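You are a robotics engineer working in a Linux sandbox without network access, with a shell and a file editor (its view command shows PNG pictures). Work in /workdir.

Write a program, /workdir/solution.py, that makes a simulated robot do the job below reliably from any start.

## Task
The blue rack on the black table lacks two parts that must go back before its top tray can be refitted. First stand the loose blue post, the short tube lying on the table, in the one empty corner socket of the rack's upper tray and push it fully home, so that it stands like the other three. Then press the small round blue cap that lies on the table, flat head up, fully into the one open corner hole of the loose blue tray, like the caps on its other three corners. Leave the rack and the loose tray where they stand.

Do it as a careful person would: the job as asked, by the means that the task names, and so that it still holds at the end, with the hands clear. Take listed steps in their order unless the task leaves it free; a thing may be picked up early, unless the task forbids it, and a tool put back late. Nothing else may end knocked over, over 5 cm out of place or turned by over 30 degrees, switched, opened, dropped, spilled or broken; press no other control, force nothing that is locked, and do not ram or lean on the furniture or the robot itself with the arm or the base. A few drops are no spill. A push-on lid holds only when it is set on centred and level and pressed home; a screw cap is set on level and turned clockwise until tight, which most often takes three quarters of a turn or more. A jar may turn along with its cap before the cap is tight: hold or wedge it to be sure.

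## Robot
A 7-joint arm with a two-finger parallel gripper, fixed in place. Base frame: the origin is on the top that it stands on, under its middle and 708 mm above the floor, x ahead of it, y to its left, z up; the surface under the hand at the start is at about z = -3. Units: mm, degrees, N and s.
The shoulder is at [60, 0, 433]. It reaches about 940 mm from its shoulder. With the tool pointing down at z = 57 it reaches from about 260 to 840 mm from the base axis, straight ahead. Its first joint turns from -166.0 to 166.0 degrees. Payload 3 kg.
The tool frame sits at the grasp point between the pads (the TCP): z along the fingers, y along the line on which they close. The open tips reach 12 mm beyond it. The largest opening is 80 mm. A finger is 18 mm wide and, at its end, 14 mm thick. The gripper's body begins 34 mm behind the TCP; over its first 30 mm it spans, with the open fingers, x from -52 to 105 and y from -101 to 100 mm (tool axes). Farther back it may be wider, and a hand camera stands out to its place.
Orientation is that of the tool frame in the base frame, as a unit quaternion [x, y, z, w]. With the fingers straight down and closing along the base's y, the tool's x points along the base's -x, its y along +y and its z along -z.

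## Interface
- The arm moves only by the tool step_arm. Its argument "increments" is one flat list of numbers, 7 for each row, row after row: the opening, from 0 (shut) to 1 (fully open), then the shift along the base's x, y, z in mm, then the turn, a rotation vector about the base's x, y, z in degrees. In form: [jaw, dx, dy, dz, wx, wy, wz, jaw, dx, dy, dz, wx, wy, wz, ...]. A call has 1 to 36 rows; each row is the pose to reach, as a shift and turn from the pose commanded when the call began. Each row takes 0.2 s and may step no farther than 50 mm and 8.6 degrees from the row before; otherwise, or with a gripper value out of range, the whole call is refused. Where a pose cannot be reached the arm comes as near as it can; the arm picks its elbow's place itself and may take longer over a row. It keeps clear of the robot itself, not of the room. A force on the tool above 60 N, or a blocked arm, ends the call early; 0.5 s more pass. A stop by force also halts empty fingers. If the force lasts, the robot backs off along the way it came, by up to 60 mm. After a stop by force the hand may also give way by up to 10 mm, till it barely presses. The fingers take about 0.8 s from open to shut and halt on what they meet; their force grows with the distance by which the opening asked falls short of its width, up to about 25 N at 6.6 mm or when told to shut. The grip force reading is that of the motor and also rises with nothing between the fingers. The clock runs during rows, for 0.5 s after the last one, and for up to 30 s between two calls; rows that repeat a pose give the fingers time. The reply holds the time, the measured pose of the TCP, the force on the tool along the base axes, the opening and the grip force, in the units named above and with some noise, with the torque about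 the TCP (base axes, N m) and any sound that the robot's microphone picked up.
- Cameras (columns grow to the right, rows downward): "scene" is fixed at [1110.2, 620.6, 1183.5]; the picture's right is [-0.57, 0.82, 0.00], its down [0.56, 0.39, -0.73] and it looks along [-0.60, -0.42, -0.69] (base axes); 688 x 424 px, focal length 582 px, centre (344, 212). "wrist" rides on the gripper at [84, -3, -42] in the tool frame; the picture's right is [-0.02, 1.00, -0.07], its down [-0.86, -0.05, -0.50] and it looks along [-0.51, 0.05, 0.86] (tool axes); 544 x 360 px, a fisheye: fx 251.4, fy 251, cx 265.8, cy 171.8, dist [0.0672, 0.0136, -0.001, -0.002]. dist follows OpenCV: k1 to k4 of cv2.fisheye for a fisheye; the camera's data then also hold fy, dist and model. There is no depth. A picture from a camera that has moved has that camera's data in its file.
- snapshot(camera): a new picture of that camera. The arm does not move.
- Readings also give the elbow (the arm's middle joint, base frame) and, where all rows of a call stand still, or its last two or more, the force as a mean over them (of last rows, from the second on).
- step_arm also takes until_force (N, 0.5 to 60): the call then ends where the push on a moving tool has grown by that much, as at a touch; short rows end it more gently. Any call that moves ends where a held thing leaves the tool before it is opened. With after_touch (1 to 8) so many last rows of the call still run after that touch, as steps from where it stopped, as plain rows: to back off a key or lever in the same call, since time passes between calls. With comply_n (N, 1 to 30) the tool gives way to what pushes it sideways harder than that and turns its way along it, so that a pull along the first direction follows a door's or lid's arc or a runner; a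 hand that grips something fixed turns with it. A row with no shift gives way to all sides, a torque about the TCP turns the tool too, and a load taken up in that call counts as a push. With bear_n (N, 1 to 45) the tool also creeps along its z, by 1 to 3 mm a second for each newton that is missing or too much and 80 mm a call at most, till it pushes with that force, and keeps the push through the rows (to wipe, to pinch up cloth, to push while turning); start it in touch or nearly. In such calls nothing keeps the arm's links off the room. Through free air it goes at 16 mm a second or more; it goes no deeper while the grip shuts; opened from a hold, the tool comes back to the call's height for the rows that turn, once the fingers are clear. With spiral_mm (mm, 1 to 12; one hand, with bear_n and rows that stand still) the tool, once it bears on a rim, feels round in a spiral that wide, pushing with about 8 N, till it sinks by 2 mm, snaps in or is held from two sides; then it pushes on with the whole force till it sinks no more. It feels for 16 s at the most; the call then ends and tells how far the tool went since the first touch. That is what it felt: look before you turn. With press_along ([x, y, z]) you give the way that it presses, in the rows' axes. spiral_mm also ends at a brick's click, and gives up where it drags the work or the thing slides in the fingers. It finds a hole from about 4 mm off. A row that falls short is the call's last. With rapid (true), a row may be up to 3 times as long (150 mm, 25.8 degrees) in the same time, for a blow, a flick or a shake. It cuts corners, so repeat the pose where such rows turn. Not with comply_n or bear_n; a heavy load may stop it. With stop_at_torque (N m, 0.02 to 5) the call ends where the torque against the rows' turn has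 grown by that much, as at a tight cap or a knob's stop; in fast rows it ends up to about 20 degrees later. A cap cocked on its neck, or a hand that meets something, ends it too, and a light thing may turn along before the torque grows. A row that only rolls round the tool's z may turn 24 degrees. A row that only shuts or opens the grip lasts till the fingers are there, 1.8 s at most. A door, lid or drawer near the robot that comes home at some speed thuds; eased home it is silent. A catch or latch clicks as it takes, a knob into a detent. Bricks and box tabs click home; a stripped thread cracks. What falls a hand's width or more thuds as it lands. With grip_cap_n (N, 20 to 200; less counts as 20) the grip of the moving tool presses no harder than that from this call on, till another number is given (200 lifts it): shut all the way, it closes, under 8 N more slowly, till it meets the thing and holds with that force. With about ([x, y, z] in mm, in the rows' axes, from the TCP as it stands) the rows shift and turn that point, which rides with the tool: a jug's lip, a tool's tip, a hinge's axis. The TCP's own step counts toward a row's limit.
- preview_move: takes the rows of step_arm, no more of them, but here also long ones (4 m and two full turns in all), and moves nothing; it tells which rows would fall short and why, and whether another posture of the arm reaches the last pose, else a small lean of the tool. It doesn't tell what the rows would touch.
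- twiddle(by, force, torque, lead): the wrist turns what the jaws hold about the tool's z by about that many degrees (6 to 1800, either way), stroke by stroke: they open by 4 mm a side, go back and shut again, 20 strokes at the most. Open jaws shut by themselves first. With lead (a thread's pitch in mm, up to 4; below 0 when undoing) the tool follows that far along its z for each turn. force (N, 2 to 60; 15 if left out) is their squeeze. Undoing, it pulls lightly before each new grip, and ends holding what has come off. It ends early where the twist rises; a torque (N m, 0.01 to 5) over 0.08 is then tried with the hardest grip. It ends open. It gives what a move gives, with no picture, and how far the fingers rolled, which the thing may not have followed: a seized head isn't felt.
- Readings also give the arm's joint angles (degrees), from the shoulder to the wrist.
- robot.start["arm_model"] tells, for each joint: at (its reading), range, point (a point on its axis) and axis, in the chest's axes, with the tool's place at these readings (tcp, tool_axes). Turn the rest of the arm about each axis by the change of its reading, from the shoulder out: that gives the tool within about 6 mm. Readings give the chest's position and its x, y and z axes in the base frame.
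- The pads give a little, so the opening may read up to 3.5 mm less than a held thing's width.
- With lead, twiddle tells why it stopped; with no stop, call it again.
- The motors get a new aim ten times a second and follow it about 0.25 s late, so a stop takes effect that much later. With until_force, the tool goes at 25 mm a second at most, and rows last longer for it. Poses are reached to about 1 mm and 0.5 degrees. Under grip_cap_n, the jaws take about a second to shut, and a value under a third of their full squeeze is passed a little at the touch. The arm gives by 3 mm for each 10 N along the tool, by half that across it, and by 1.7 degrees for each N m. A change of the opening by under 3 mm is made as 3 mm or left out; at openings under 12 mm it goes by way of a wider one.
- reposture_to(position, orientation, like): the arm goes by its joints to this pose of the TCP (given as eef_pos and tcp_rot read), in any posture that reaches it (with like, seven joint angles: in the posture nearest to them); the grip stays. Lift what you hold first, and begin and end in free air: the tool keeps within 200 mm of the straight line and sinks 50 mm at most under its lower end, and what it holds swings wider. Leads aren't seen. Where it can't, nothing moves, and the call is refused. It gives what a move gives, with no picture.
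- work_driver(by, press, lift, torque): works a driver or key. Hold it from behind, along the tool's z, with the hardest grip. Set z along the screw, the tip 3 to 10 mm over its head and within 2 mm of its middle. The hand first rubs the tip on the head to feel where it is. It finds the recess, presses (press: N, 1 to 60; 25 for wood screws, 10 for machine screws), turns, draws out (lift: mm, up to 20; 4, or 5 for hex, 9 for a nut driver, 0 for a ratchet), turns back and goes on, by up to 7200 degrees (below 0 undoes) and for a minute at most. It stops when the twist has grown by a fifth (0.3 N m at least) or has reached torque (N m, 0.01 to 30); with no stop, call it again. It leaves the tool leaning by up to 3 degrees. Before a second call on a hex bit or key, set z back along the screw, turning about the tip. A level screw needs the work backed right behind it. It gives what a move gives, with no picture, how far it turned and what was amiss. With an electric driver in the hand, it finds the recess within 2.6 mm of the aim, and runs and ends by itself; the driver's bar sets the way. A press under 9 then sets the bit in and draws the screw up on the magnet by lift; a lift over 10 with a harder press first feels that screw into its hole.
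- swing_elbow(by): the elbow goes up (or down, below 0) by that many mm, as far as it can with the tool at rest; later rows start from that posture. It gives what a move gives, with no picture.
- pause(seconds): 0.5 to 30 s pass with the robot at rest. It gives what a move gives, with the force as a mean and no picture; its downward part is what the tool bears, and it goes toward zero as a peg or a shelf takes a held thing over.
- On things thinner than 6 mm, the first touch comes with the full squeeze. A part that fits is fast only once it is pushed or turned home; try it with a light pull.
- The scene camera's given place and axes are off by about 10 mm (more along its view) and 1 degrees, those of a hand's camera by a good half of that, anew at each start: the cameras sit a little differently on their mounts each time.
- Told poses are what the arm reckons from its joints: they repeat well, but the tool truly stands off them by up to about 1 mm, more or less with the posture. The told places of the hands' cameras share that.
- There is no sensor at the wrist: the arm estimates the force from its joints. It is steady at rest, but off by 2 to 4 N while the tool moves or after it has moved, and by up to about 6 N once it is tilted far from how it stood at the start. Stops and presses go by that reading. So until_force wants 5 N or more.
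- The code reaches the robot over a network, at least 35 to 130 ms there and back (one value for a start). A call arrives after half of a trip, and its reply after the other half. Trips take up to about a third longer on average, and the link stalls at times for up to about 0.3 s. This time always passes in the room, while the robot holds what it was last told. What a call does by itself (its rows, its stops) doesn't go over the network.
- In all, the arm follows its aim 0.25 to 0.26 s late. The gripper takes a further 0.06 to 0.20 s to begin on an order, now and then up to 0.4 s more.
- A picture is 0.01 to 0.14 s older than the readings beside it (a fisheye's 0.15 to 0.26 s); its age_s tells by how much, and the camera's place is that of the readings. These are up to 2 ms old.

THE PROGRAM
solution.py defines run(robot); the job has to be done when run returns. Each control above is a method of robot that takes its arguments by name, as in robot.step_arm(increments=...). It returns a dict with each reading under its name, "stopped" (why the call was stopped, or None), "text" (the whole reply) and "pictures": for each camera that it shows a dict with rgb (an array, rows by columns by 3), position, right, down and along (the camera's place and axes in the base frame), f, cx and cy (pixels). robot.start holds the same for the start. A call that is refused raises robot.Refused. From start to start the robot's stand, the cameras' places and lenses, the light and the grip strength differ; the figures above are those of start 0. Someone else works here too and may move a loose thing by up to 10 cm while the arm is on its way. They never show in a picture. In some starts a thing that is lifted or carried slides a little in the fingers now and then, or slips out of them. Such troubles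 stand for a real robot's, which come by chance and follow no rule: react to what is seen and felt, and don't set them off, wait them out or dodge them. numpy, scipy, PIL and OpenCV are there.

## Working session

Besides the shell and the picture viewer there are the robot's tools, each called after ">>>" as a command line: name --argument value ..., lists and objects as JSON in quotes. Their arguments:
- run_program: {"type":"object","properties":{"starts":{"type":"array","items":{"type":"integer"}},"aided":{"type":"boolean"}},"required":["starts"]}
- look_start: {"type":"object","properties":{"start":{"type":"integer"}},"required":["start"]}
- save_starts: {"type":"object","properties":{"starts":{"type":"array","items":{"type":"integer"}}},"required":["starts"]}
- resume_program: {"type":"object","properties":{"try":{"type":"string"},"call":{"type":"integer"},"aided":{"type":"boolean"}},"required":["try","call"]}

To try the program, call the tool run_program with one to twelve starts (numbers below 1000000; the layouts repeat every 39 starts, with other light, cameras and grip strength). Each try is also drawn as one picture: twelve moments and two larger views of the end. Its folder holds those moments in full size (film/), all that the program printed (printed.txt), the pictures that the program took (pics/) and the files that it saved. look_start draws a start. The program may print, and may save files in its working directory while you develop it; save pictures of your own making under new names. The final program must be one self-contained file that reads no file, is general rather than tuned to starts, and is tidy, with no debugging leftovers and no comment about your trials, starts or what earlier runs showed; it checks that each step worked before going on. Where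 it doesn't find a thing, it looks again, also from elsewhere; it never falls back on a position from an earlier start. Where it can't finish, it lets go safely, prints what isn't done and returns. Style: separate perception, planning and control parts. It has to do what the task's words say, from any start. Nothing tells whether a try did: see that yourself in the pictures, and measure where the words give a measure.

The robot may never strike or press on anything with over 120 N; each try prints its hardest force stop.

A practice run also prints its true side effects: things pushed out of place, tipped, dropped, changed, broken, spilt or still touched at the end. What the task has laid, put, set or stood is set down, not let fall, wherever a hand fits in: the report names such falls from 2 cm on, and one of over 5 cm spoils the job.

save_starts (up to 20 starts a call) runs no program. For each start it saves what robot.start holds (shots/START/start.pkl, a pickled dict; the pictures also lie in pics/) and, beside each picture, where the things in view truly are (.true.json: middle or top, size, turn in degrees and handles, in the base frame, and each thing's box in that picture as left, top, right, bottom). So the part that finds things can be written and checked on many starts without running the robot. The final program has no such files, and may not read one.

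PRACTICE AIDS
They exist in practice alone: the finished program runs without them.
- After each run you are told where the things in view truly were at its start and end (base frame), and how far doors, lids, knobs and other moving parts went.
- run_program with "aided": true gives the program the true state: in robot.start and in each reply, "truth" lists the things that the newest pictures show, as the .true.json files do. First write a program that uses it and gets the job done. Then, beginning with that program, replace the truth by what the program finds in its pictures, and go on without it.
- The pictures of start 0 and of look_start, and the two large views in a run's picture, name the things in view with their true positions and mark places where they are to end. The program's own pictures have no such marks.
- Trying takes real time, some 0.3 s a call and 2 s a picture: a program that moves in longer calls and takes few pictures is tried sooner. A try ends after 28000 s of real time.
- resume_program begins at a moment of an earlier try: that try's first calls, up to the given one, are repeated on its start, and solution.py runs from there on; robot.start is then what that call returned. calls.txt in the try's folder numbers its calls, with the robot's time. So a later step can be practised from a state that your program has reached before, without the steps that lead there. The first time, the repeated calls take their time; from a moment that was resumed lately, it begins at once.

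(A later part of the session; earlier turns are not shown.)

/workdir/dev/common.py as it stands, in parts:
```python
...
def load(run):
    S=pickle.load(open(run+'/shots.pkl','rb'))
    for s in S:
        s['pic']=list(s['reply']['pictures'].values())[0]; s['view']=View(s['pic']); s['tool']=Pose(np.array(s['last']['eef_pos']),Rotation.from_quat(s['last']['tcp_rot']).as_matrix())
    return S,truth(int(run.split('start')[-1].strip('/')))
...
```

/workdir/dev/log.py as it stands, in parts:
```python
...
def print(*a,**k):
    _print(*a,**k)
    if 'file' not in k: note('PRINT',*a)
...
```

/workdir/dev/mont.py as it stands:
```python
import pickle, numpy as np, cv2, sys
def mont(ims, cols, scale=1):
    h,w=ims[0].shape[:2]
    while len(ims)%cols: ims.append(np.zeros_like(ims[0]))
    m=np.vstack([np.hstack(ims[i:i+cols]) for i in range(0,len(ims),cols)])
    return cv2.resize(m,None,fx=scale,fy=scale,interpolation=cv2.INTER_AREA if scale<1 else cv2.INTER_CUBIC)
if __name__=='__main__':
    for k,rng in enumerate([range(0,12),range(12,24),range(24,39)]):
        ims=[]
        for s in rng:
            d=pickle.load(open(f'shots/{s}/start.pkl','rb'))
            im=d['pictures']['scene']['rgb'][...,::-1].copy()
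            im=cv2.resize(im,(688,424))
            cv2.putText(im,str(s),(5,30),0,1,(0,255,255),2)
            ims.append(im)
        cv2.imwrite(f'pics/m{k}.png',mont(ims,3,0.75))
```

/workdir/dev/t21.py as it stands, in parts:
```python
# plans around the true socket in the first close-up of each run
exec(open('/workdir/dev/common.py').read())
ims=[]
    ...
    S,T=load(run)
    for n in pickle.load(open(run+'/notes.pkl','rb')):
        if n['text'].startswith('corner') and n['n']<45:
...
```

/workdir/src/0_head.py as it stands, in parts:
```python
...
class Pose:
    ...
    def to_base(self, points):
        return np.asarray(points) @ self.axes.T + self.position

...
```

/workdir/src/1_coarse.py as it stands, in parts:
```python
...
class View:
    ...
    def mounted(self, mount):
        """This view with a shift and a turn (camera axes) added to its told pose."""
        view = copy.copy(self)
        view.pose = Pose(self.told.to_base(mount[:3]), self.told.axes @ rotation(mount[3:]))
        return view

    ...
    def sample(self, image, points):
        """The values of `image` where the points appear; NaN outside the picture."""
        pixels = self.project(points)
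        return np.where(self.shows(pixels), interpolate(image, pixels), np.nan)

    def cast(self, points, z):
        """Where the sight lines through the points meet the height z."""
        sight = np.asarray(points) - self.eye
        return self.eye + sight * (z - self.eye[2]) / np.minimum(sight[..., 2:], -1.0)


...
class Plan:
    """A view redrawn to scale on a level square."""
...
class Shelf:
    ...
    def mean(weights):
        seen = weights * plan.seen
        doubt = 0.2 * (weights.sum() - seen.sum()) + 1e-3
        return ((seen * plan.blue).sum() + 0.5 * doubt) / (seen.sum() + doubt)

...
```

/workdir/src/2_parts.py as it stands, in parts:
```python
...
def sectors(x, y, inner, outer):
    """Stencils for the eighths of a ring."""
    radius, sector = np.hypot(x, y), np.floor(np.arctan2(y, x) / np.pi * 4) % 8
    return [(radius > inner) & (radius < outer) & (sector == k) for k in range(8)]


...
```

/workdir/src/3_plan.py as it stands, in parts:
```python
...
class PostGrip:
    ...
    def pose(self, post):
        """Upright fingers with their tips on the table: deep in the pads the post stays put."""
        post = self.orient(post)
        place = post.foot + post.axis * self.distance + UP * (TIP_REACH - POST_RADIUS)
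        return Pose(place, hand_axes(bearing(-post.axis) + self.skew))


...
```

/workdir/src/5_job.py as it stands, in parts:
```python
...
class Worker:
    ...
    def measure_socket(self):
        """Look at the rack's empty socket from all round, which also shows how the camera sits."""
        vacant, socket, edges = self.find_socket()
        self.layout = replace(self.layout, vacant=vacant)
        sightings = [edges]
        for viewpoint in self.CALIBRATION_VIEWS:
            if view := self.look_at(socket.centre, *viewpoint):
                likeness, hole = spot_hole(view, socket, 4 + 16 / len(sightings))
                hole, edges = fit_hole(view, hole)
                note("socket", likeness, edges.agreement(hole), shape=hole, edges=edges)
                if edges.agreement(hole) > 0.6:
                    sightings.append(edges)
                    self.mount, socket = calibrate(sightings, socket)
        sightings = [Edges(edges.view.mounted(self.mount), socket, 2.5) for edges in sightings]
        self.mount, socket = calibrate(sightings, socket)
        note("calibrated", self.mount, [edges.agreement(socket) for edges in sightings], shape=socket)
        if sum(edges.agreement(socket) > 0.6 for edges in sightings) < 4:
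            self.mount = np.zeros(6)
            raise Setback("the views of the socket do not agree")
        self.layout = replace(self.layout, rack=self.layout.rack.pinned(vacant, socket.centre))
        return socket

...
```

View /workdir/pics/v.png

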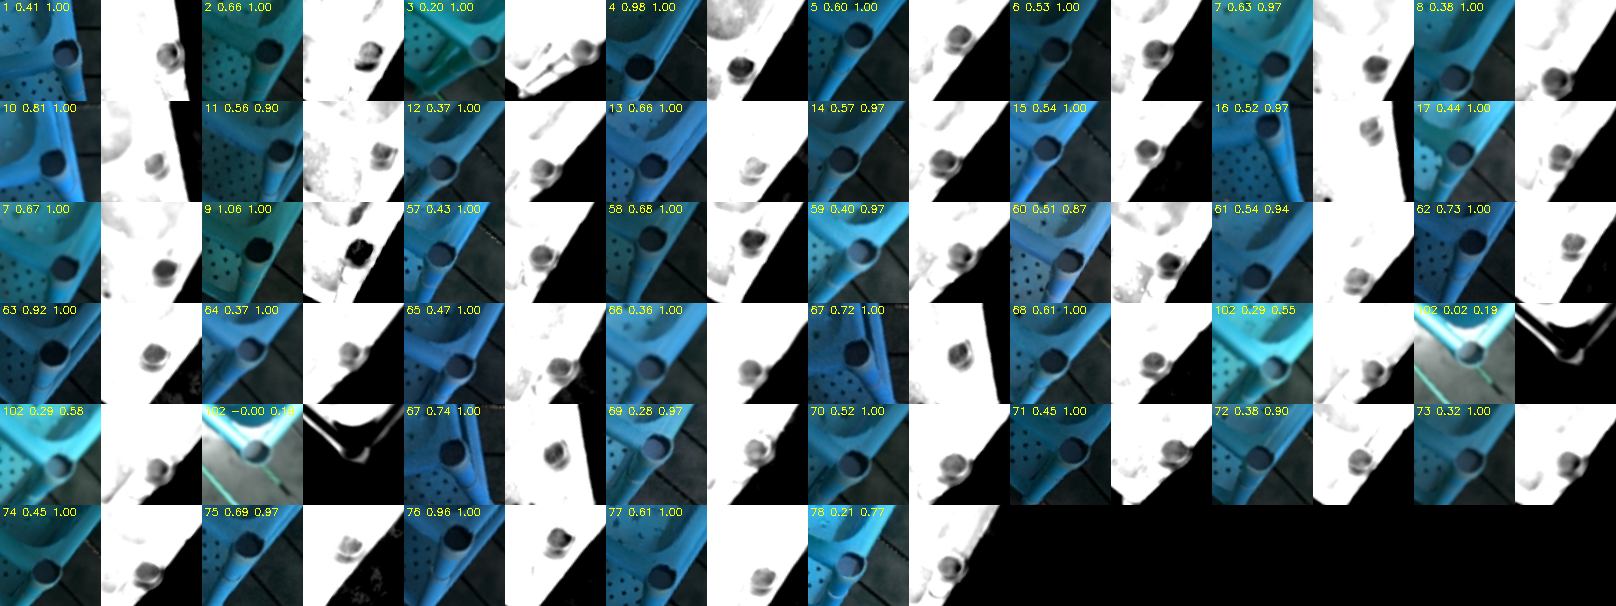

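```bash
cd /workdir && cat > dev/t22.py <<'EOF'
# collect plans around the socket
exec(open('/workdir/dev/common.py').read())
D=[]
for run in sys.argv[1:]:
    S,T=load(run); N=pickle.load(open(run+'/notes.pkl','rb')); m=[n for n in N if n['text'].startswith('calibrated')]
    mount=np.array(m[0]['text'].replace('[',' ').replace(']',' ').split()[1:7],float) if m else np.zeros(6)
    for n in N:
        if n['text'].split()[0] in('corner','socket') and n['n']<45:
            v=S[n['shot']]['view'].mounted(mount); c=m[0]['shape'][1]['centre'] if m else T['sock']
            if n['text'].startswith('corner') and np.linalg.norm(v.cast(v.pose.to_base([0,0,100]),235)-T['sock'])>50: continue
            p=Plan(v,c,55.,.7); D.append((run.split('start')[-1]+':'+str(n['n']),np.nan_to_num([v.sample(v.rgb[...,k],p.points) for k in range(3)]).astype(np.float32),p.blue,p.seen,4 if m else 10))
pickle.dump(D,open('/tmp/sock.pkl','wb')); print(len(D))
EOF
python3 dev/t22.py runs/01[679]* runs/022*
cat > dev/t23.py <<'EOF'
exec(open('/workdir/dev/common.py').read())
D=pickle.load(open('/tmp/sock.pkl','rb'))
x,y=np.meshgrid(*[np.arange(-22,23)*.7]*2); n=D[0][1].shape[1]; R=np.hypot(*np.meshgrid(*[np.arange(n)*.7-55]*2))
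def score(img,k,ro,ri):
    m=lambda st:np.array([cv2.filter2D(img,-1,(s/s.sum()).astype(np.float32)) for s in st])
    return np.sort(m(sectors(x,y,*ro))-m(sectors(x,y,*ri)),axis=0)[:k].mean(axis=0)
F={'L':lambda r,g,b:np.log(g+b+30),'C1':lambda r,g,b:np.log(np.maximum(g+b-r,0)+30),'C1.5':lambda r,g,b:np.log(np.maximum(g+b-1.5*r,0)+30),'C2':lambda r,g,b:np.log(np.maximum(g+b-2*r,0)+30)}
for f in F:
  for k,ro,ri in((2,(10.5,13),(5.5,9)),(4,(10.5,13),(5.5,9)),(4,(10.5,12.5),(7,9.3)),(2,(10.5,12.5),(7,9.3))):
    o=[]
    for name,rgb,blue,seen,tol in D:
        s=score(F[f](*rgb),k,ro,ri)*(cv2.erode(seen,np.ones((41,41)))); o.append((s[R<tol].max(),s[(R>tol+6)&(R<40)].max(),name))
    t=np.array([a[0] for a in o]); fl=np.array([a[1] for a in o])
    print(f,k,ro,'true min %.2f p5 %.2f false max %.2f p95 %.2f wrong %d'%(t.min(),np.percentile(t,5),fl.max(),np.percentile(fl,95),(t<fl).sum()),*[f'{n}({a:.2f},{b:.2f})' for a,b,n in sorted(o,key=lambda a:a[0]/max(a[1],.01))[:4]])
EOF
python3 dev/t23.py
```

```text
291
L 2 (10.5, 13) true min 0.12 p5 0.21 false max 0.37 p95 0.23 wrong 5 102:39(0.14,0.24) 102:16(0.14,0.20) 59:8(0.21,0.25) 78:9(0.12,0.14)
L 4 (10.5, 13) true min 0.22 p5 0.32 false max 0.41 p95 0.29 wrong 2 102:16(0.23,0.28) 102:39(0.24,0.29) 78:9(0.23,0.21) 17:29(0.26,0.20)
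L 4 (10.5, 12.5) true min 0.14 p5 0.27 false max 0.27 p95 0.22 wrong 2 102:16(0.15,0.21) 102:39(0.15,0.22) 78:9(0.19,0.14) 59:8(0.25,0.19)
L 2 (10.5, 12.5) true min 0.07 p5 0.18 false max 0.24 p95 0.17 wrong 3 102:39(0.07,0.18) 102:16(0.07,0.15) 59:8(0.16,0.18) 59:24(0.19,0.18)
C1 2 (10.5, 13) true min 0.12 p5 0.19 false max 0.28 p95 0.19 wrong 3 102:39(0.14,0.19) 102:16(0.14,0.15) 3:28(0.12,0.12) 59:8(0.21,0.19)
C1 4 (10.5, 13) true min 0.18 p5 0.26 false max 0.33 p95 0.26 wrong 2 102:39(0.22,0.23) 102:16(0.23,0.23) 3:28(0.19,0.16) 71:28(0.27,0.22)
C1 4 (10.5, 12.5) true min 0.10 p5 0.21 false max 0.25 p95 0.21 wrong 2 102:39(0.15,0.18) 102:16(0.16,0.17) 68:28(0.26,0.20) 3:28(0.17,0.12)
C1 2 (10.5, 12.5) true min 0.08 p5 0.16 false max 0.24 p95 0.14 wrong 2 102:39(0.09,0.14) 102:16(0.09,0.11) 17:15(0.12,0.10) 68:28(0.20,0.17)
C1.5 2 (10.5, 13) true min 0.04 p5 0.17 false max 0.26 p95 0.17 wrong 3 3:28(0.06,0.10) 102:39(0.12,0.15) 68:28(0.20,0.21) 102:16(0.14,0.13)
C1.5 4 (10.5, 13) true min 0.09 p5 0.21 false max 0.31 p95 0.26 wrong 1 102:39(0.20,0.20) 3:28(0.15,0.14) 102:16(0.21,0.20) 68:28(0.27,0.23)
C1.5 4 (10.5, 12.5) true min 0.05 p5 0.17 false max 0.26 p95 0.21 wrong 2 102:39(0.14,0.15) 102:16(0.14,0.15) 1:27(0.24,0.22) 102:19(0.05,0.04)
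C1.5 2 (10.5, 12.5) true min 0.02 p5 0.12 false max 0.24 p95 0.15 wrong 3 102:42(0.02,0.03) 102:39(0.11,0.12) 17:15(0.11,0.11) 102:19(0.03,0.03)
C2 2 (10.5, 13) true min 0.01 p5 0.10 false max 0.28 p95 0.19 wrong 21 3:28(0.01,0.07) 78:27(0.02,0.06) 69:28(0.03,0.06) 17:29(0.06,0.13)
C2 4 (10.5, 13) true min 0.07 p5 0.16 false max 0.37 p95 0.28 wrong 14 17:29(0.09,0.20) 78:27(0.07,0.15) 17:26(0.12,0.19) 3:28(0.10,0.15)
C2 4 (10.5, 12.5) true min 0.06 p5 0.11 false max 0.31 p95 0.24 wrong 28 60:31(0.11,0.24) 17:26(0.09,0.18) 78:27(0.06,0.12) 17:29(0.09,0.15)
C2 2 (10.5, 12.5) true min 0.04 p5 0.08 false max 0.24 p95 0.18 wrong 20 60:31(0.08,0.22) 17:15(0.08,0.20) 17:26(0.07,0.16) 3:25(0.05,0.10)
```

```bash
cd /workdir && wc -l src/*.py && cat src/0_head.py src/1_coarse.py
```

```text
  128 src/0_head.py
  240 src/1_coarse.py
  198 src/2_fine.py
  120 src/2_parts.py
  338 src/3_plan.py
  125 src/4_control.py
  440 src/5_job.py
 1589 total
"""Refit the blue rack's missing post and the loose tray's missing cap.

Perception finds the parts in pictures, planning chooses grasps and arm
postures, control moves the arm, and the job ties them together and checks
each step. Units are mm, degrees and N, in the robot's base frame.
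"""
import copy
import heapq
from dataclasses import dataclass, replace
from functools import cached_property

import cv2
import numpy as np
from scipy.ndimage import gaussian_filter1d, map_coordinates
from scipy.optimize import least_squares, minimize
from scipy.spatial.transform import Rotation

# The parts.
CORNERS = np.array([[98.0, 150.0], [-98.0, 150.0], [-98.0, -150.0], [98.0, -150.0]])
TRAY_HEIGHT = 70.0
RACK_HEIGHT = 238.0
BOSS_RADIUS = 13.0
TUBE_RADIUS = 12.0
HOLE_RADIUS = 10.0
SOCKET_DEPTH = 14.0
POST_LENGTH = 126.0
POST_RADIUS = 9.9
POST_BAND = 11.0
CAP_RADIUS = 11.9
CAP_HEIGHT = 10.4
CAP_HEAD = 2.4
CAP_LEAD_IN = 4.0

# The robot and its table.
TABLE_GUESS = -3.0
TIP_REACH = 12.0
FINGER_HALF_WIDTH = 9.0
MAX_GAP = 80.0

# The way of working.
ATTEMPTS = 5
SAFE_ROOM = 35.0
GRASP_GAP = 44.0
POST_GRIPS = (64.0, 72.0, 56.0, 48.0)
CAP_STICK_OUT = 2.5
TOUCH_FORCE = 6.0
PRESS_FORCES = (44.0, 54.0)
POST_TOLERANCE = 2.2
CAP_TOLERANCE = 1.2
PART_LIKENESS = 0.5

UP = np.array([0.0, 0.0, 1.0])


class Setback(Exception):
    """A step did not work; the job may look again and repeat it."""


class Collision(Setback):
    """The arm met something where there should have been free room."""


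# --------------------------------------------------------------------------
# Geometry
# --------------------------------------------------------------------------

def unit(vectors):
    vectors = np.asarray(vectors, float)
    return vectors / np.maximum(np.linalg.norm(vectors, axis=-1, keepdims=True), 1e-9)


def level(vector):
    return np.asarray(vector, float) * [1.0, 1.0, 0.0]


def at_height(point, z):
    return np.array([point[0], point[1], z])


def heading(angle):
    return np.array([np.cos(np.radians(angle)), np.sin(np.radians(angle)), 0.0])


def bearing(vector):
    return np.degrees(np.arctan2(vector[1], vector[0]))


def rotation(rotvec):
    return Rotation.from_rotvec(rotvec, degrees=True).as_matrix()


def rotvec(matrix):
    return Rotation.from_matrix(matrix).as_rotvec(degrees=True)


def angle_between(a, b):
    return np.degrees(np.arccos(np.clip(unit(a) @ unit(b), -1.0, 1.0)))


def hand_axes(side, lean=0.0):
    """Tool axes, fingers down, camera toward the bearing `side` and raised by `lean`."""
    across = heading(side - 90.0)
    return rotation(across * lean) @ np.column_stack([heading(side), across, -UP])


@dataclass
class Pose:
    position: np.ndarray
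    axes: np.ndarray

    def to_base(self, points):
        return np.asarray(points) @ self.axes.T + self.position

    def to_local(self, points):
        return (np.asarray(points) - self.position) @ self.axes

    def shifted(self, shift):
        return Pose(self.position + shift, self.axes)

    def inverse(self):
        return Pose(self.to_local(np.zeros(3)), self.axes.T)

    def lines_up_with(self, other):
        """Whether the other pose lies nearly plumb over or under this one, turned alike."""
        return (np.linalg.norm(level(self.position - other.position)) < 12
                and np.linalg.norm(rotvec(self.axes @ other.axes.T)) < 8)


# --------------------------------------------------------------------------
# Perception: cameras
# --------------------------------------------------------------------------

def blue_excess(red, green, blue):
    """How far blue exceeds red, where the hue is nearer to blue than to green."""
    hue = (blue - red) / (np.maximum(green - red, 0) + 4)
    return (blue - red) * np.clip((hue - 0.6) / 0.3, 0, 1)


def blueness(rgb):
    """How much each pixel looks like the blue plastic, from 0 to 1."""
    red, green, blue = cv2.split(cv2.GaussianBlur(rgb, (0, 0), 0.7))
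    strength = blue_excess(red, green, blue) / (blue + red + 60)
    typical = max(np.percentile(strength, 98), 0.3)
    return np.clip((strength / typical - 0.25) / 0.4, 0, 1).astype(np.float32)


class View:
    """A picture with its lens and the pose of its camera."""

    def __init__(self, picture):
        self.rgb = np.asarray(picture["rgb"], np.float32)
        self.blue = blueness(self.rgb)
        self.focal = np.array([picture["f"], picture.get("fy", picture["f"])])
        self.centre = np.array([picture["cx"], picture["cy"]])
        self.dist = picture["dist"] if picture.get("model") == "fisheye" else None
        axes = np.column_stack([picture["right"], picture["down"], picture["along"]])
        self.told = self.pose = Pose(np.asarray(picture["position"], float), axes)
        self.fingers = []

    @property
    def eye(self):
        return self.pose.position

    def mounted(self, mount):
        """This view with a shift and a turn (camera axes) added to its told pose."""
        view = copy.copy(self)
        view.pose = Pose(self.told.to_base(mount[:3]), self.told.axes @ rotation(mount[3:]))
        return view

    def project(self, points):
        local = self.pose.to_local(points)
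        if self.dist is None:
            scale = 1.0 / np.maximum(local[..., 2], 1.0)
        else:
            aside = np.maximum(np.hypot(local[..., 0], local[..., 1]), 1e-9)
            angle = np.minimum(np.arctan2(aside, local[..., 2]), 1.5)
            scale = angle * np.polyval([*self.dist[::-1], 1.0], angle ** 2) / aside
        return local[..., :2] * scale[..., None] * self.focal + self.centre

    def shows(self, pixels, margin=2):
        size = np.array(self.blue.shape[::-1])
        inside = np.all((pixels >= margin) & (pixels <= size - 1 - margin), axis=-1)
        if self.dist is not None:
            inside &= np.linalg.norm((pixels - self.centre) / self.focal, axis=-1) < 1.12
        return inside

    def sample(self, image, points):
        """The values of `image` where the points appear; NaN outside the picture."""
        pixels = self.project(points)
        return np.where(self.shows(pixels), interpolate(image, pixels), np.nan)

    def cast(self, points, z):
        """Where the sight lines through the points meet the height z."""
        sight = np.asarray(points) - self.eye
        return self.eye + sight * (z - self.eye[2]) / np.minimum(sight[..., 2:], -1.0)


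def interpolate(image, pixels):
    return map_coordinates(image, [pixels[..., 1], pixels[..., 0]], order=1, mode="nearest")


class Plan:
    """A view redrawn to scale on a level square."""

    def __init__(self, view, middle, reach, cell):
        steps = np.arange(-reach, reach + cell / 2, cell)
        x, y = np.meshgrid(steps, steps)
        self.view, self.cell, self.z = view, cell, middle[2]
        self.points = np.dstack([x, y, np.zeros_like(x)]) + middle
        blue = view.sample(view.blue, self.points)
        self.seen = np.isfinite(blue).astype(np.float32)
        self.blue = np.nan_to_num(blue).astype(np.float32)

    def without_pale(self):
        """Count glare and the white arm, which may both hide blue, as hardly seen."""
        pale = self.view.sample(self.view.rgb.min(axis=2), self.points) > 95
        self.seen[pale & (self.blue < 0.7)] = 0.1
        return self

    def with_glare(self):
        """Count as blue what glare has paled, and what it has whitened right beside blue."""
        if self.seen.any():
            rgb = np.nan_to_num([self.view.sample(image, self.points)
                                 for image in cv2.split(self.view.rgb)]) + 10
            cast = np.median((rgb / rgb.mean(axis=0))[:, self.seen > 0], axis=1)
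            tint = np.clip((blue_excess(*rgb / cast[:, None, None]) - 15) / 35, 0, 1)
            blue = np.maximum(self.blue, tint, dtype=np.float32)
            beside = cv2.dilate(blue, (np.hypot(*self.stencil(5.0)) <= 5).astype(np.uint8))
            self.blue = np.where(rgb[2] > 190, beside, blue)
        return self

    def silhouette(self, solids):
        """The cells that some convex solids (point sets) hide from the camera."""
        mask = np.zeros(self.blue.shape, np.uint8)
        for solid in solids:
            cells = (self.view.cast(solid, self.z) - self.points[0, 0])[:, :2] / self.cell
            hull = cv2.convexHull(np.round(cells * 16).astype(np.int32))
            cv2.fillConvexPoly(mask, hull, 255, cv2.LINE_AA, 4)
        return mask.astype(np.float32) / 255

    def stencil(self, reach, yaw=0.0):
        """Coordinates of a small square of cells, in axes turned by `yaw`."""
        count = int(np.ceil(reach / self.cell))
        x, y = np.meshgrid(*[np.arange(-count, count + 1) * self.cell] * 2)
        cos, sin, _ = heading(yaw)
        return x * cos + y * sin, y * cos - x * sin

    def mean_blue(self, stencil, unseen):
        """Mean blueness under a stencil laid on each cell; unseen cells count as `unseen`."""
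        image = self.blue * self.seen + unseen * (1 - self.seen)
        kernel = stencil.astype(np.float32) / max(stencil.sum(), 1e-6)
        return cv2.filter2D(image, -1, kernel, borderType=cv2.BORDER_REPLICATE)

    def peak(self, scores):
        index = np.unravel_index(np.argmax(scores), scores.shape)
        return scores[index], self.points[index[-2:]], index[0]


# --------------------------------------------------------------------------
# Perception: the rack and the loose tray
# --------------------------------------------------------------------------

@dataclass
class Shelf:
    """The loose tray or the rack: the middle of its top rim, its turn and its height."""
    top: np.ndarray
    yaw: float
    height: float

    @property
    def frame(self):
        return Pose(self.top, rotation(UP * self.yaw))

    def corners(self, inset=0.0, drop=0.0):
        flat = CORNERS - np.sign(CORNERS) * inset
        return self.frame.to_base(np.column_stack([flat, np.full(4, -drop)]))

    def outward(self, corner):
        """The bearing in which a corner points."""
        return self.yaw + bearing(np.sign(CORNERS[corner]))

    def pinned(self, corner, place):
        """This shelf, shifted on the table so that a corner stands at a measured place."""
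        return replace(self, top=self.top + level(place - self.corners()[corner]))

    def solids(self):
        drops = (0.0, RACK_HEIGHT - TRAY_HEIGHT) if self.height > TRAY_HEIGHT else (0.0,)
        basins = [np.vstack([self.corners(-6, drop), self.corners(10, drop + 50)])
                  for drop in drops]
        return basins + [column(corner, -self.height, 9.0) for corner in self.corners()]


def column(end, rise, radius):
    ring = end + radius * np.array([heading(angle) for angle in range(0, 360, 45)])
    return np.vstack([ring, ring + UP * rise])


def outline_weights(plan, shelf):
    """Weights for a shelf's silhouette and for the band around it."""
    mask = plan.silhouette(shelf.solids())
    band = mask - cv2.GaussianBlur(mask, (0, 0), 14.0 / plan.cell)
    return 0.1 * mask + np.maximum(band, 0), np.maximum(-band, 0)


def outline_score(plan, shelf):
    """How blue a shelf's silhouette is, less how blue the band around it is."""
    def mean(weights):
        seen = weights * plan.seen
        doubt = 0.2 * (weights.sum() - seen.sum()) + 1e-3
        return ((seen * plan.blue).sum() + 0.5 * doubt) / (seen.sum() + doubt)

    inside, around = outline_weights(plan, shelf)
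    return mean(inside) - mean(around)


def fit_shelf(view, guess, cell):
    """Shift and turn a guess until its silhouette fits; returns the score and the shelf."""
    plan = Plan(view, guess.top, 450.0, cell).without_pale()

    def moved(change):
        return replace(guess, top=guess.top + level(change), yaw=guess.yaw + change[2] / 3)

    best = minimize(lambda change: -outline_score(plan, moved(change)), np.zeros(3),
                    method="Nelder-Mead",
                    options={"initial_simplex": np.vstack([np.zeros(3), 25 * np.eye(3)]),
                             "xatol": cell / 6, "fatol": 1e-3, "maxfev": 120})
    return -best.fun, moved(best.x)


def search_shelf(view, near, height, radius, yaws=range(0, 180, 10)):
    """The score and pose of the best shelf whose top lies around `near`."""
    plan = Plan(view, near, 450.0 + radius, 10.0).without_pale()
    scores = []
    for yaw in yaws:
        inside, around = outline_weights(plan, Shelf(near, yaw, height))
        scores.append(plan.mean_blue(inside, 0.6) - plan.mean_blue(around, 0.4))
    too_far = np.linalg.norm(plan.points - near, axis=-1) > radius
    _, top, turn = plan.peak(np.array(scores) - too_far)
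    return fit_shelf(view, Shelf(top, yaws[turn], height), 7.0)


def shelf_candidates(view, table, height):
    """Scored matches for a shelf of that height within the arm's reach."""
    spots = [np.array([x, y, table + height])
             for x in range(0, 900, 280) for y in range(-700, 701, 280)]
    return [search_shelf(view, spot, height, 200.0) for spot in spots
            if np.hypot(*spot[:2]) < 950 and view.shows(view.project(spot), margin=-100)]


def find_shelves(view, table):
    """The rack and the loose tray that best explain a picture, or None."""
    trays = shelf_candidates(view, table, TRAY_HEIGHT)
    pairs = [(rack_score + tray_score, rack, tray)
             for rack_score, rack in shelf_candidates(view, table, RACK_HEIGHT)
             for tray_score, tray in trays
             if min(rack_score, tray_score) > 0.52 and stand_apart(view, rack, tray)]
    if not pairs:
        return None
    _, rack, tray = max(pairs, key=lambda pair: pair[0])
    return fit_shelf(view, rack, 3.0)[1], fit_shelf(view, tray, 3.0)[1]


def stand_apart(view, rack, tray):
    """False where both matches lie on the same blue patch."""
    tiers = view.cast([rack.top, at_height(rack.top, tray.top[2])], tray.top[2])
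    return np.linalg.norm(tiers - tray.top, axis=1).min() > 2 * CORNERS[0, 0]
```

```bash
cd /workdir && cat src/2_fine.py src/2_parts.py
```

```text
# --------------------------------------------------------------------------
# Perception: exact outlines
#
# A shape gives points on its outline as seen from an eye, with the outline's
# tangents and outward directions there, and a copy of itself changed by a few
# numbers. Its edges are looked for across that outline and then fitted.
# --------------------------------------------------------------------------

def ring_directions(first, second, angles):
    angles = np.radians(angles)[:, None]
    return (np.cos(angles) * first + np.sin(angles) * second,
            np.cos(angles) * second - np.sin(angles) * first)


class Shape:
    """A blue thing before a background that is not blue."""

    @staticmethod
    def edge_strength(slope, blue_slope, rough):
        return -100 * blue_slope if rough else slope[0] - slope[2]


class Circle(Shape):
    """A level circle, of which the arc between two bearings shows well."""

    def outline(self, eye):
        out, along = ring_directions(heading(0), heading(90), np.linspace(*self.arc(eye), 31))
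        return self.centre + self.radius * out, along, out

    def shifted(self, shift):
        return replace(self, centre=self.centre + shift)

    def changed(self, by):
        return replace(self.shifted(by[:3]), radius=self.radius + by[3])


@dataclass
class Hole(Circle):
    """A corner hole's mouth. Only its outer arc is round: the rims cut into the rest."""
    centre: np.ndarray
    outward: float
    radius: float = HOLE_RADIUS

    def arc(self, eye):
        return self.outward - 100, self.outward + 100

    @staticmethod
    def edge_strength(slope, blue_slope, rough):
        return slope[1] + slope[2]


@dataclass
class Boss(Circle):
    """The outside of the loose tray's thin corner tube, as seen from over the tray."""
    centre: np.ndarray
    outward: float
    radius: float = TUBE_RADIUS

    def arc(self, eye):
        aside = (bearing(self.centre - eye) - self.outward + 180) % 360 - 180
        return self.outward + max(aside, 0) - 100, self.outward + min(aside, 0) + 100


@dataclass
class Cap(Circle):
    """The cap's head, by the middle of its top. Its far edge stands out against the table."""
    centre: np.ndarray
    radius: float = CAP_RADIUS

    def arc(self, eye):
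        far = bearing(self.centre - eye)
        return far - 100, far + 100


@dataclass
class Post(Shape):
    """A post, by the middle of its foot and the direction to its head. Its ends have matt bands."""
    foot: np.ndarray
    axis: np.ndarray
    radius: float = POST_RADIUS
    shown: float = POST_LENGTH

    @property
    def centre(self):
        return self.foot + self.axis * POST_LENGTH / 2

    @property
    def head(self):
        return self.foot + self.axis * POST_LENGTH

    def reversed(self):
        return replace(self, foot=self.head, axis=-self.axis)

    def carried(self, pose):
        return replace(self, foot=pose.to_base(self.foot), axis=pose.axes @ self.axis)

    def outline(self, eye):
        offset = eye - self.foot
        height = offset @ self.axis
        offset = offset - height * self.axis
        front = unit(offset)
        side = np.cross(self.axis, front)
        graze = np.degrees(np.arccos(min(self.radius / np.linalg.norm(offset), 1.0)))
        stations = self.foot + np.outer(np.linspace(3, self.shown - 3, 24), self.axis)
        parts = [(stations + self.radius * out, self.axis, out)
                 for out in ring_directions(front, side, [-graze, graze])[0]]
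        rings = [(self.foot, -self.axis, height < 0),
                 (self.foot + POST_BAND * self.axis, -self.axis, False),
                 (self.head, self.axis, height > POST_LENGTH)]
        for middle, facing, open_to_eye in rings[:2 if self.shown < POST_LENGTH else 3]:
            out, along = ring_directions(front, side, np.linspace(-50, 50, 9) + 180 * open_to_eye)
            parts.append((middle + self.radius * out, along, facing))
        return [np.vstack(arrays) for arrays in zip(*(np.broadcast_arrays(*p) for p in parts))]

    def shifted(self, shift):
        return replace(self, foot=self.foot + shift)

    def changed(self, by):
        return replace(self.shifted(by[:3]), radius=self.radius + by[3],
                       axis=unit(self.axis + by[4:] / POST_LENGTH))


class HeldPost(Post):
    """From close by, the post's flanks mirror the room, so its edges may have any colour."""

    @staticmethod
    def edge_strength(slope, blue_slope, rough):
        return np.linalg.norm(slope, axis=0)


class Edges:
    """The strongest edge across each point of a shape's outline, within `reach` pixels."""

    def __init__(self, view, shape, reach):
        self.view, self.eye = view, view.eye
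        points, along, out = shape.outline(self.eye)
        pixels = view.project(points)
        normals = unit(view.project(points + 0.1 * along) - pixels)[:, ::-1] * [1, -1]
        leaving = view.project(points + 0.1 * out) - pixels
        self.normals = normals * np.where(np.sum(normals * leaving, axis=1) < 0, -1, 1)[:, None]
        offsets = np.arange(-reach - 2, reach + 2.01, 0.125)
        lines = pixels[:, None] + offsets[:, None] * self.normals[:, None]
        profiles = np.array([interpolate(image, lines)
                             for image in (*cv2.split(view.rgb), view.blue)])
        slopes = 8 * gaussian_filter1d(profiles, 6.0, order=1, axis=-1, mode="nearest")
        strength = shape.edge_strength(slopes[:3], slopes[3], reach > 3)[:, 16:-16]
        best = strength.argmax(axis=1)
        self.pixels = lines[np.arange(len(best)), best + 16]
        self.found = ((best > 0) & (best < strength.shape[1] - 1) & (strength.max(axis=1) > 2.5)
                      & view.shows(self.pixels))

    def errors(self, shape, view=None):
        """How many pixels a shape's outline lies from the edges that were found."""
        pixels = (view or self.view).project(shape.outline(self.eye)[0])
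        return np.sum((pixels - self.pixels) * self.normals, axis=1)[self.found]

    def agreement(self, shape, pixels=0.8):
        """The share of the outline that lies on an edge."""
        return np.sum(abs(self.errors(shape)) < pixels) / len(self.found)


def soften(errors, scale):
    """Errors whose squares grow only slowly beyond `scale`, so that stray edges count little."""
    return np.sign(errors) * np.sqrt(np.log1p((errors / scale) ** 2))


def track(view, shape, freedom, reaches=(6, 2.5, 2)):
    """Fit a shape to one picture; the rows of `freedom` are the likely changes of its numbers."""
    freedom = np.asarray(freedom, float)
    amounts = np.zeros(len(freedom))
    for reach in reaches:
        edges = Edges(view, shape.changed(amounts @ freedom), reach)
        for scale in (reach / 2, max(reach / 8, 0.4)):
            amounts = least_squares(lambda x: np.concatenate(
                [soften(edges.errors(shape.changed(x @ freedom)), scale), x]), amounts, ftol=1e-4).x
    return shape.changed(amounts @ freedom), edges


def best_track(view, guess, freedom, trials):
    """The best of several fits, each begun with its own shift of the guess and its own reaches."""
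    fits = [track(view, guess.shifted(shift), freedom, reaches) for shift, reaches in trials]
    return max(fits, key=lambda fit: fit[1].agreement(fit[0], 1.2)
               - np.linalg.norm(fit[0].centre - guess.centre) / 300)


def calibrate(sightings, shape):
    """The hand camera's true mount and a shape's place, from its edges in several views."""
    spread = np.array([5.0, 5.0, 5.0, 0.5, 0.5, 0.5, 15.0, 15.0, 5.0, 1.0])

    def residuals(x):
        errors = [edges.errors(shape.changed(x[6:]), edges.view.mounted(x[:6]))
                  for edges in sightings]
        return np.concatenate([soften(np.concatenate(errors), 2.0) / 2, x / spread])

    x = least_squares(residuals, np.zeros(10)).x
    return x[:6], shape.changed(x[6:])


# --------------------------------------------------------------------------
# Perception: the open holes and the loose parts
# --------------------------------------------------------------------------

def sectors(x, y, inner, outer):
    """Stencils for the eighths of a ring."""
    radius, sector = np.hypot(x, y), np.floor(np.arctan2(y, x) / np.pi * 4) % 8
    return [(radius > inner) & (radius < outer) & (sector == k) for k in range(8)]


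def spot_hole(view, guess, reach):
    """The likeness and place of the best dark, blue-rimmed disc near a guess."""
    plan = Plan(view, guess.centre, reach + 20.0, 0.7)
    light = np.log(np.nan_to_num(view.sample(view.rgb[..., 1:].sum(axis=2), plan.points)) + 30)
    x, y = plan.stencil(BOSS_RADIUS)

    def means(stencils):
        return np.array([cv2.filter2D(light, -1, stencil / stencil.sum()) for stencil in stencils])

    rim = sectors(x, y, HOLE_RADIUS + 0.5, BOSS_RADIUS)
    steps = means(rim) - means(sectors(x, y, HOLE_RADIUS - 4.5, HOLE_RADIUS - 1))
    likeness = np.sort(steps, axis=0)[:4].mean(axis=0) * (plan.mean_blue(sum(rim), -5.0) > 0.2)
    likeness[np.linalg.norm(plan.points - guess.centre, axis=-1) > reach] = -1
    score, centre, _ = plan.peak(likeness)
    return score, replace(guess, centre=centre)


def corner_darkness(view, corner):
    """How much darker a shelf's corner is in its middle than on its rim; 0 where it is not seen."""
    plan = Plan(view, corner, 24.0, 1.0)
    if not plan.seen.all():
        return 0.0
    light = np.log(view.sample(view.rgb[..., 1:].sum(axis=2), plan.points) + 30)
    radius = np.linalg.norm(plan.points - corner, axis=-1)
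    return np.percentile(light, 90) - light[radius < HOLE_RADIUS - 2].mean()


def fit_hole(view, guess):
    return track(view, guess, np.diag([3.0, 3.0, 0.0, 0.3]), (4, 2))


def locate_boss(view, guess, reach):
    """The likeness, place and edges of the tray's corner tube near a guess."""
    plan = Plan(view, guess.centre, reach + 32.0, 0.7)
    x, y = plan.stencil(30, guess.outward - 45)
    radius, beyond_rims = np.hypot(x, y), np.maximum(x, y) - 5
    outside = np.minimum(radius - guess.radius, beyond_rims)
    ring = (radius > 8) & (radius < 30)
    likeness = plan.mean_blue(ring & (outside < 0), 0.0) - plan.mean_blue(ring & (outside > 0), 1.0)
    score, centre, _ = plan.peak(likeness)
    trials = [(0, (6, 2.5, 2))]
    trials += [(out * unit(level(centre - view.eye)), (3, 2.5, 2)) for out in (0, 1.5, 3)]
    freedom = np.diag([3.0, 3.0, 0.0, 0.2])
    return score, *best_track(view, replace(guess, centre=centre), freedom, trials)


def table_plan(view, middle, reach, covers):
    """A plan of the table around a spot, less what the solids `covers` hide."""
    plan = Plan(view, middle, reach, max(reach / 150, 1.0))
    plan.seen *= cv2.GaussianBlur(plan.silhouette(covers), (0, 0), 4.0 / plan.cell) < 0.1
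    plan.seen *= np.linalg.norm(plan.points - middle, axis=-1) < reach - plan.cell
    return plan.with_glare()


def spot_post(view, near, reach, covers):
    """The likeness and place of the best post lying around a spot on the table."""
    plan = table_plan(view, near + UP * POST_RADIUS, reach + POST_LENGTH / 2, covers)
    yaws = np.arange(0.0, 180.0, 4.0)
    scores = []
    for yaw in yaws:
        x, y = plan.stencil(POST_LENGTH / 2 + 20, yaw)
        outside = np.maximum(abs(x) - POST_LENGTH / 2, abs(y) - POST_RADIUS)
        flanks = [plan.mean_blue((outside > 2) & (outside < 12) & side, 0.2)
                  for side in (y >= 0, y <= 0)]
        scores.append(plan.mean_blue(outside < -1, 0.3) - np.maximum(*flanks))
    score, centre, turn = plan.peak(np.array(scores))
    axis, sight = heading(yaws[turn]), centre - view.eye
    parallax = POST_RADIUS * np.clip(sight @ axis, -POST_LENGTH / 2, POST_LENGTH / 2) / -sight[2]
    return score, Post(centre - axis * (POST_LENGTH / 2 + parallax), axis)


def spot_cap(view, near, reach, covers):
    """The likeness and place of the best cap lying around a spot on the table."""
    plan = table_plan(view, near + UP * CAP_HEIGHT, reach + 30, covers)
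    x, y = plan.stencil(2 * CAP_RADIUS)
    inside = [plan.mean_blue(part, 0.0) for part in sectors(x, y, 0, CAP_RADIUS - 1)]
    around = [plan.mean_blue(part, 0.3) for part in sectors(x, y, CAP_RADIUS + 3, 2 * CAP_RADIUS)]
    likeness = np.sort(inside, axis=0)[:4].mean(axis=0) - np.sort(around, axis=0)[-2:].mean(axis=0)
    score, centre, _ = plan.peak(likeness)
    return score, Cap(centre)


def fit_cap(view, guess):
    return track(view, guess, np.diag([4.0, 4.0, 0.0, 0.3]), (8, 4, 2.5, 2))


def post_freedom(shifts, tilts, radius=0.0):
    """Rows for `track` that shift a post's foot, swing its head and change its radius."""
    return ([[*shift, 0, 0, 0, 0] for shift in shifts] + [[0, 0, 0, 0, *tilt] for tilt in tilts]
            + [[0, 0, 0, radius, 0, 0, 0]])


def fit_lying_post(view, guess):
    if (view.eye - guess.centre) @ guess.axis > 0:
        guess = guess.reversed()
    across = np.cross(UP, guess.axis)
    freedom = post_freedom([5 * guess.axis, 5 * across], [8 * across], 0.5)
    trials = [(slide * guess.axis, (10, 5, 2.5, 2)) for slide in (0, -7, 7)]
    return best_track(view, guess, freedom, trials)


def fit_held_post(view, guess, tool):
    """The fingers let a post slide and swing only in the plane of their pads."""
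    x, y, z = tool.axes.T
    freedom = post_freedom([8 * x, y, 5 * z], [8 * np.cross(y, guess.axis), y])
    trials = [(0, (3, 2)), (0, (8, 3, 2))]
    trials += [(slide * guess.axis, (20, 8, 3, 2)) for slide in range(-15, 16, 5)]
    return best_track(view, guess, freedom, trials)
```

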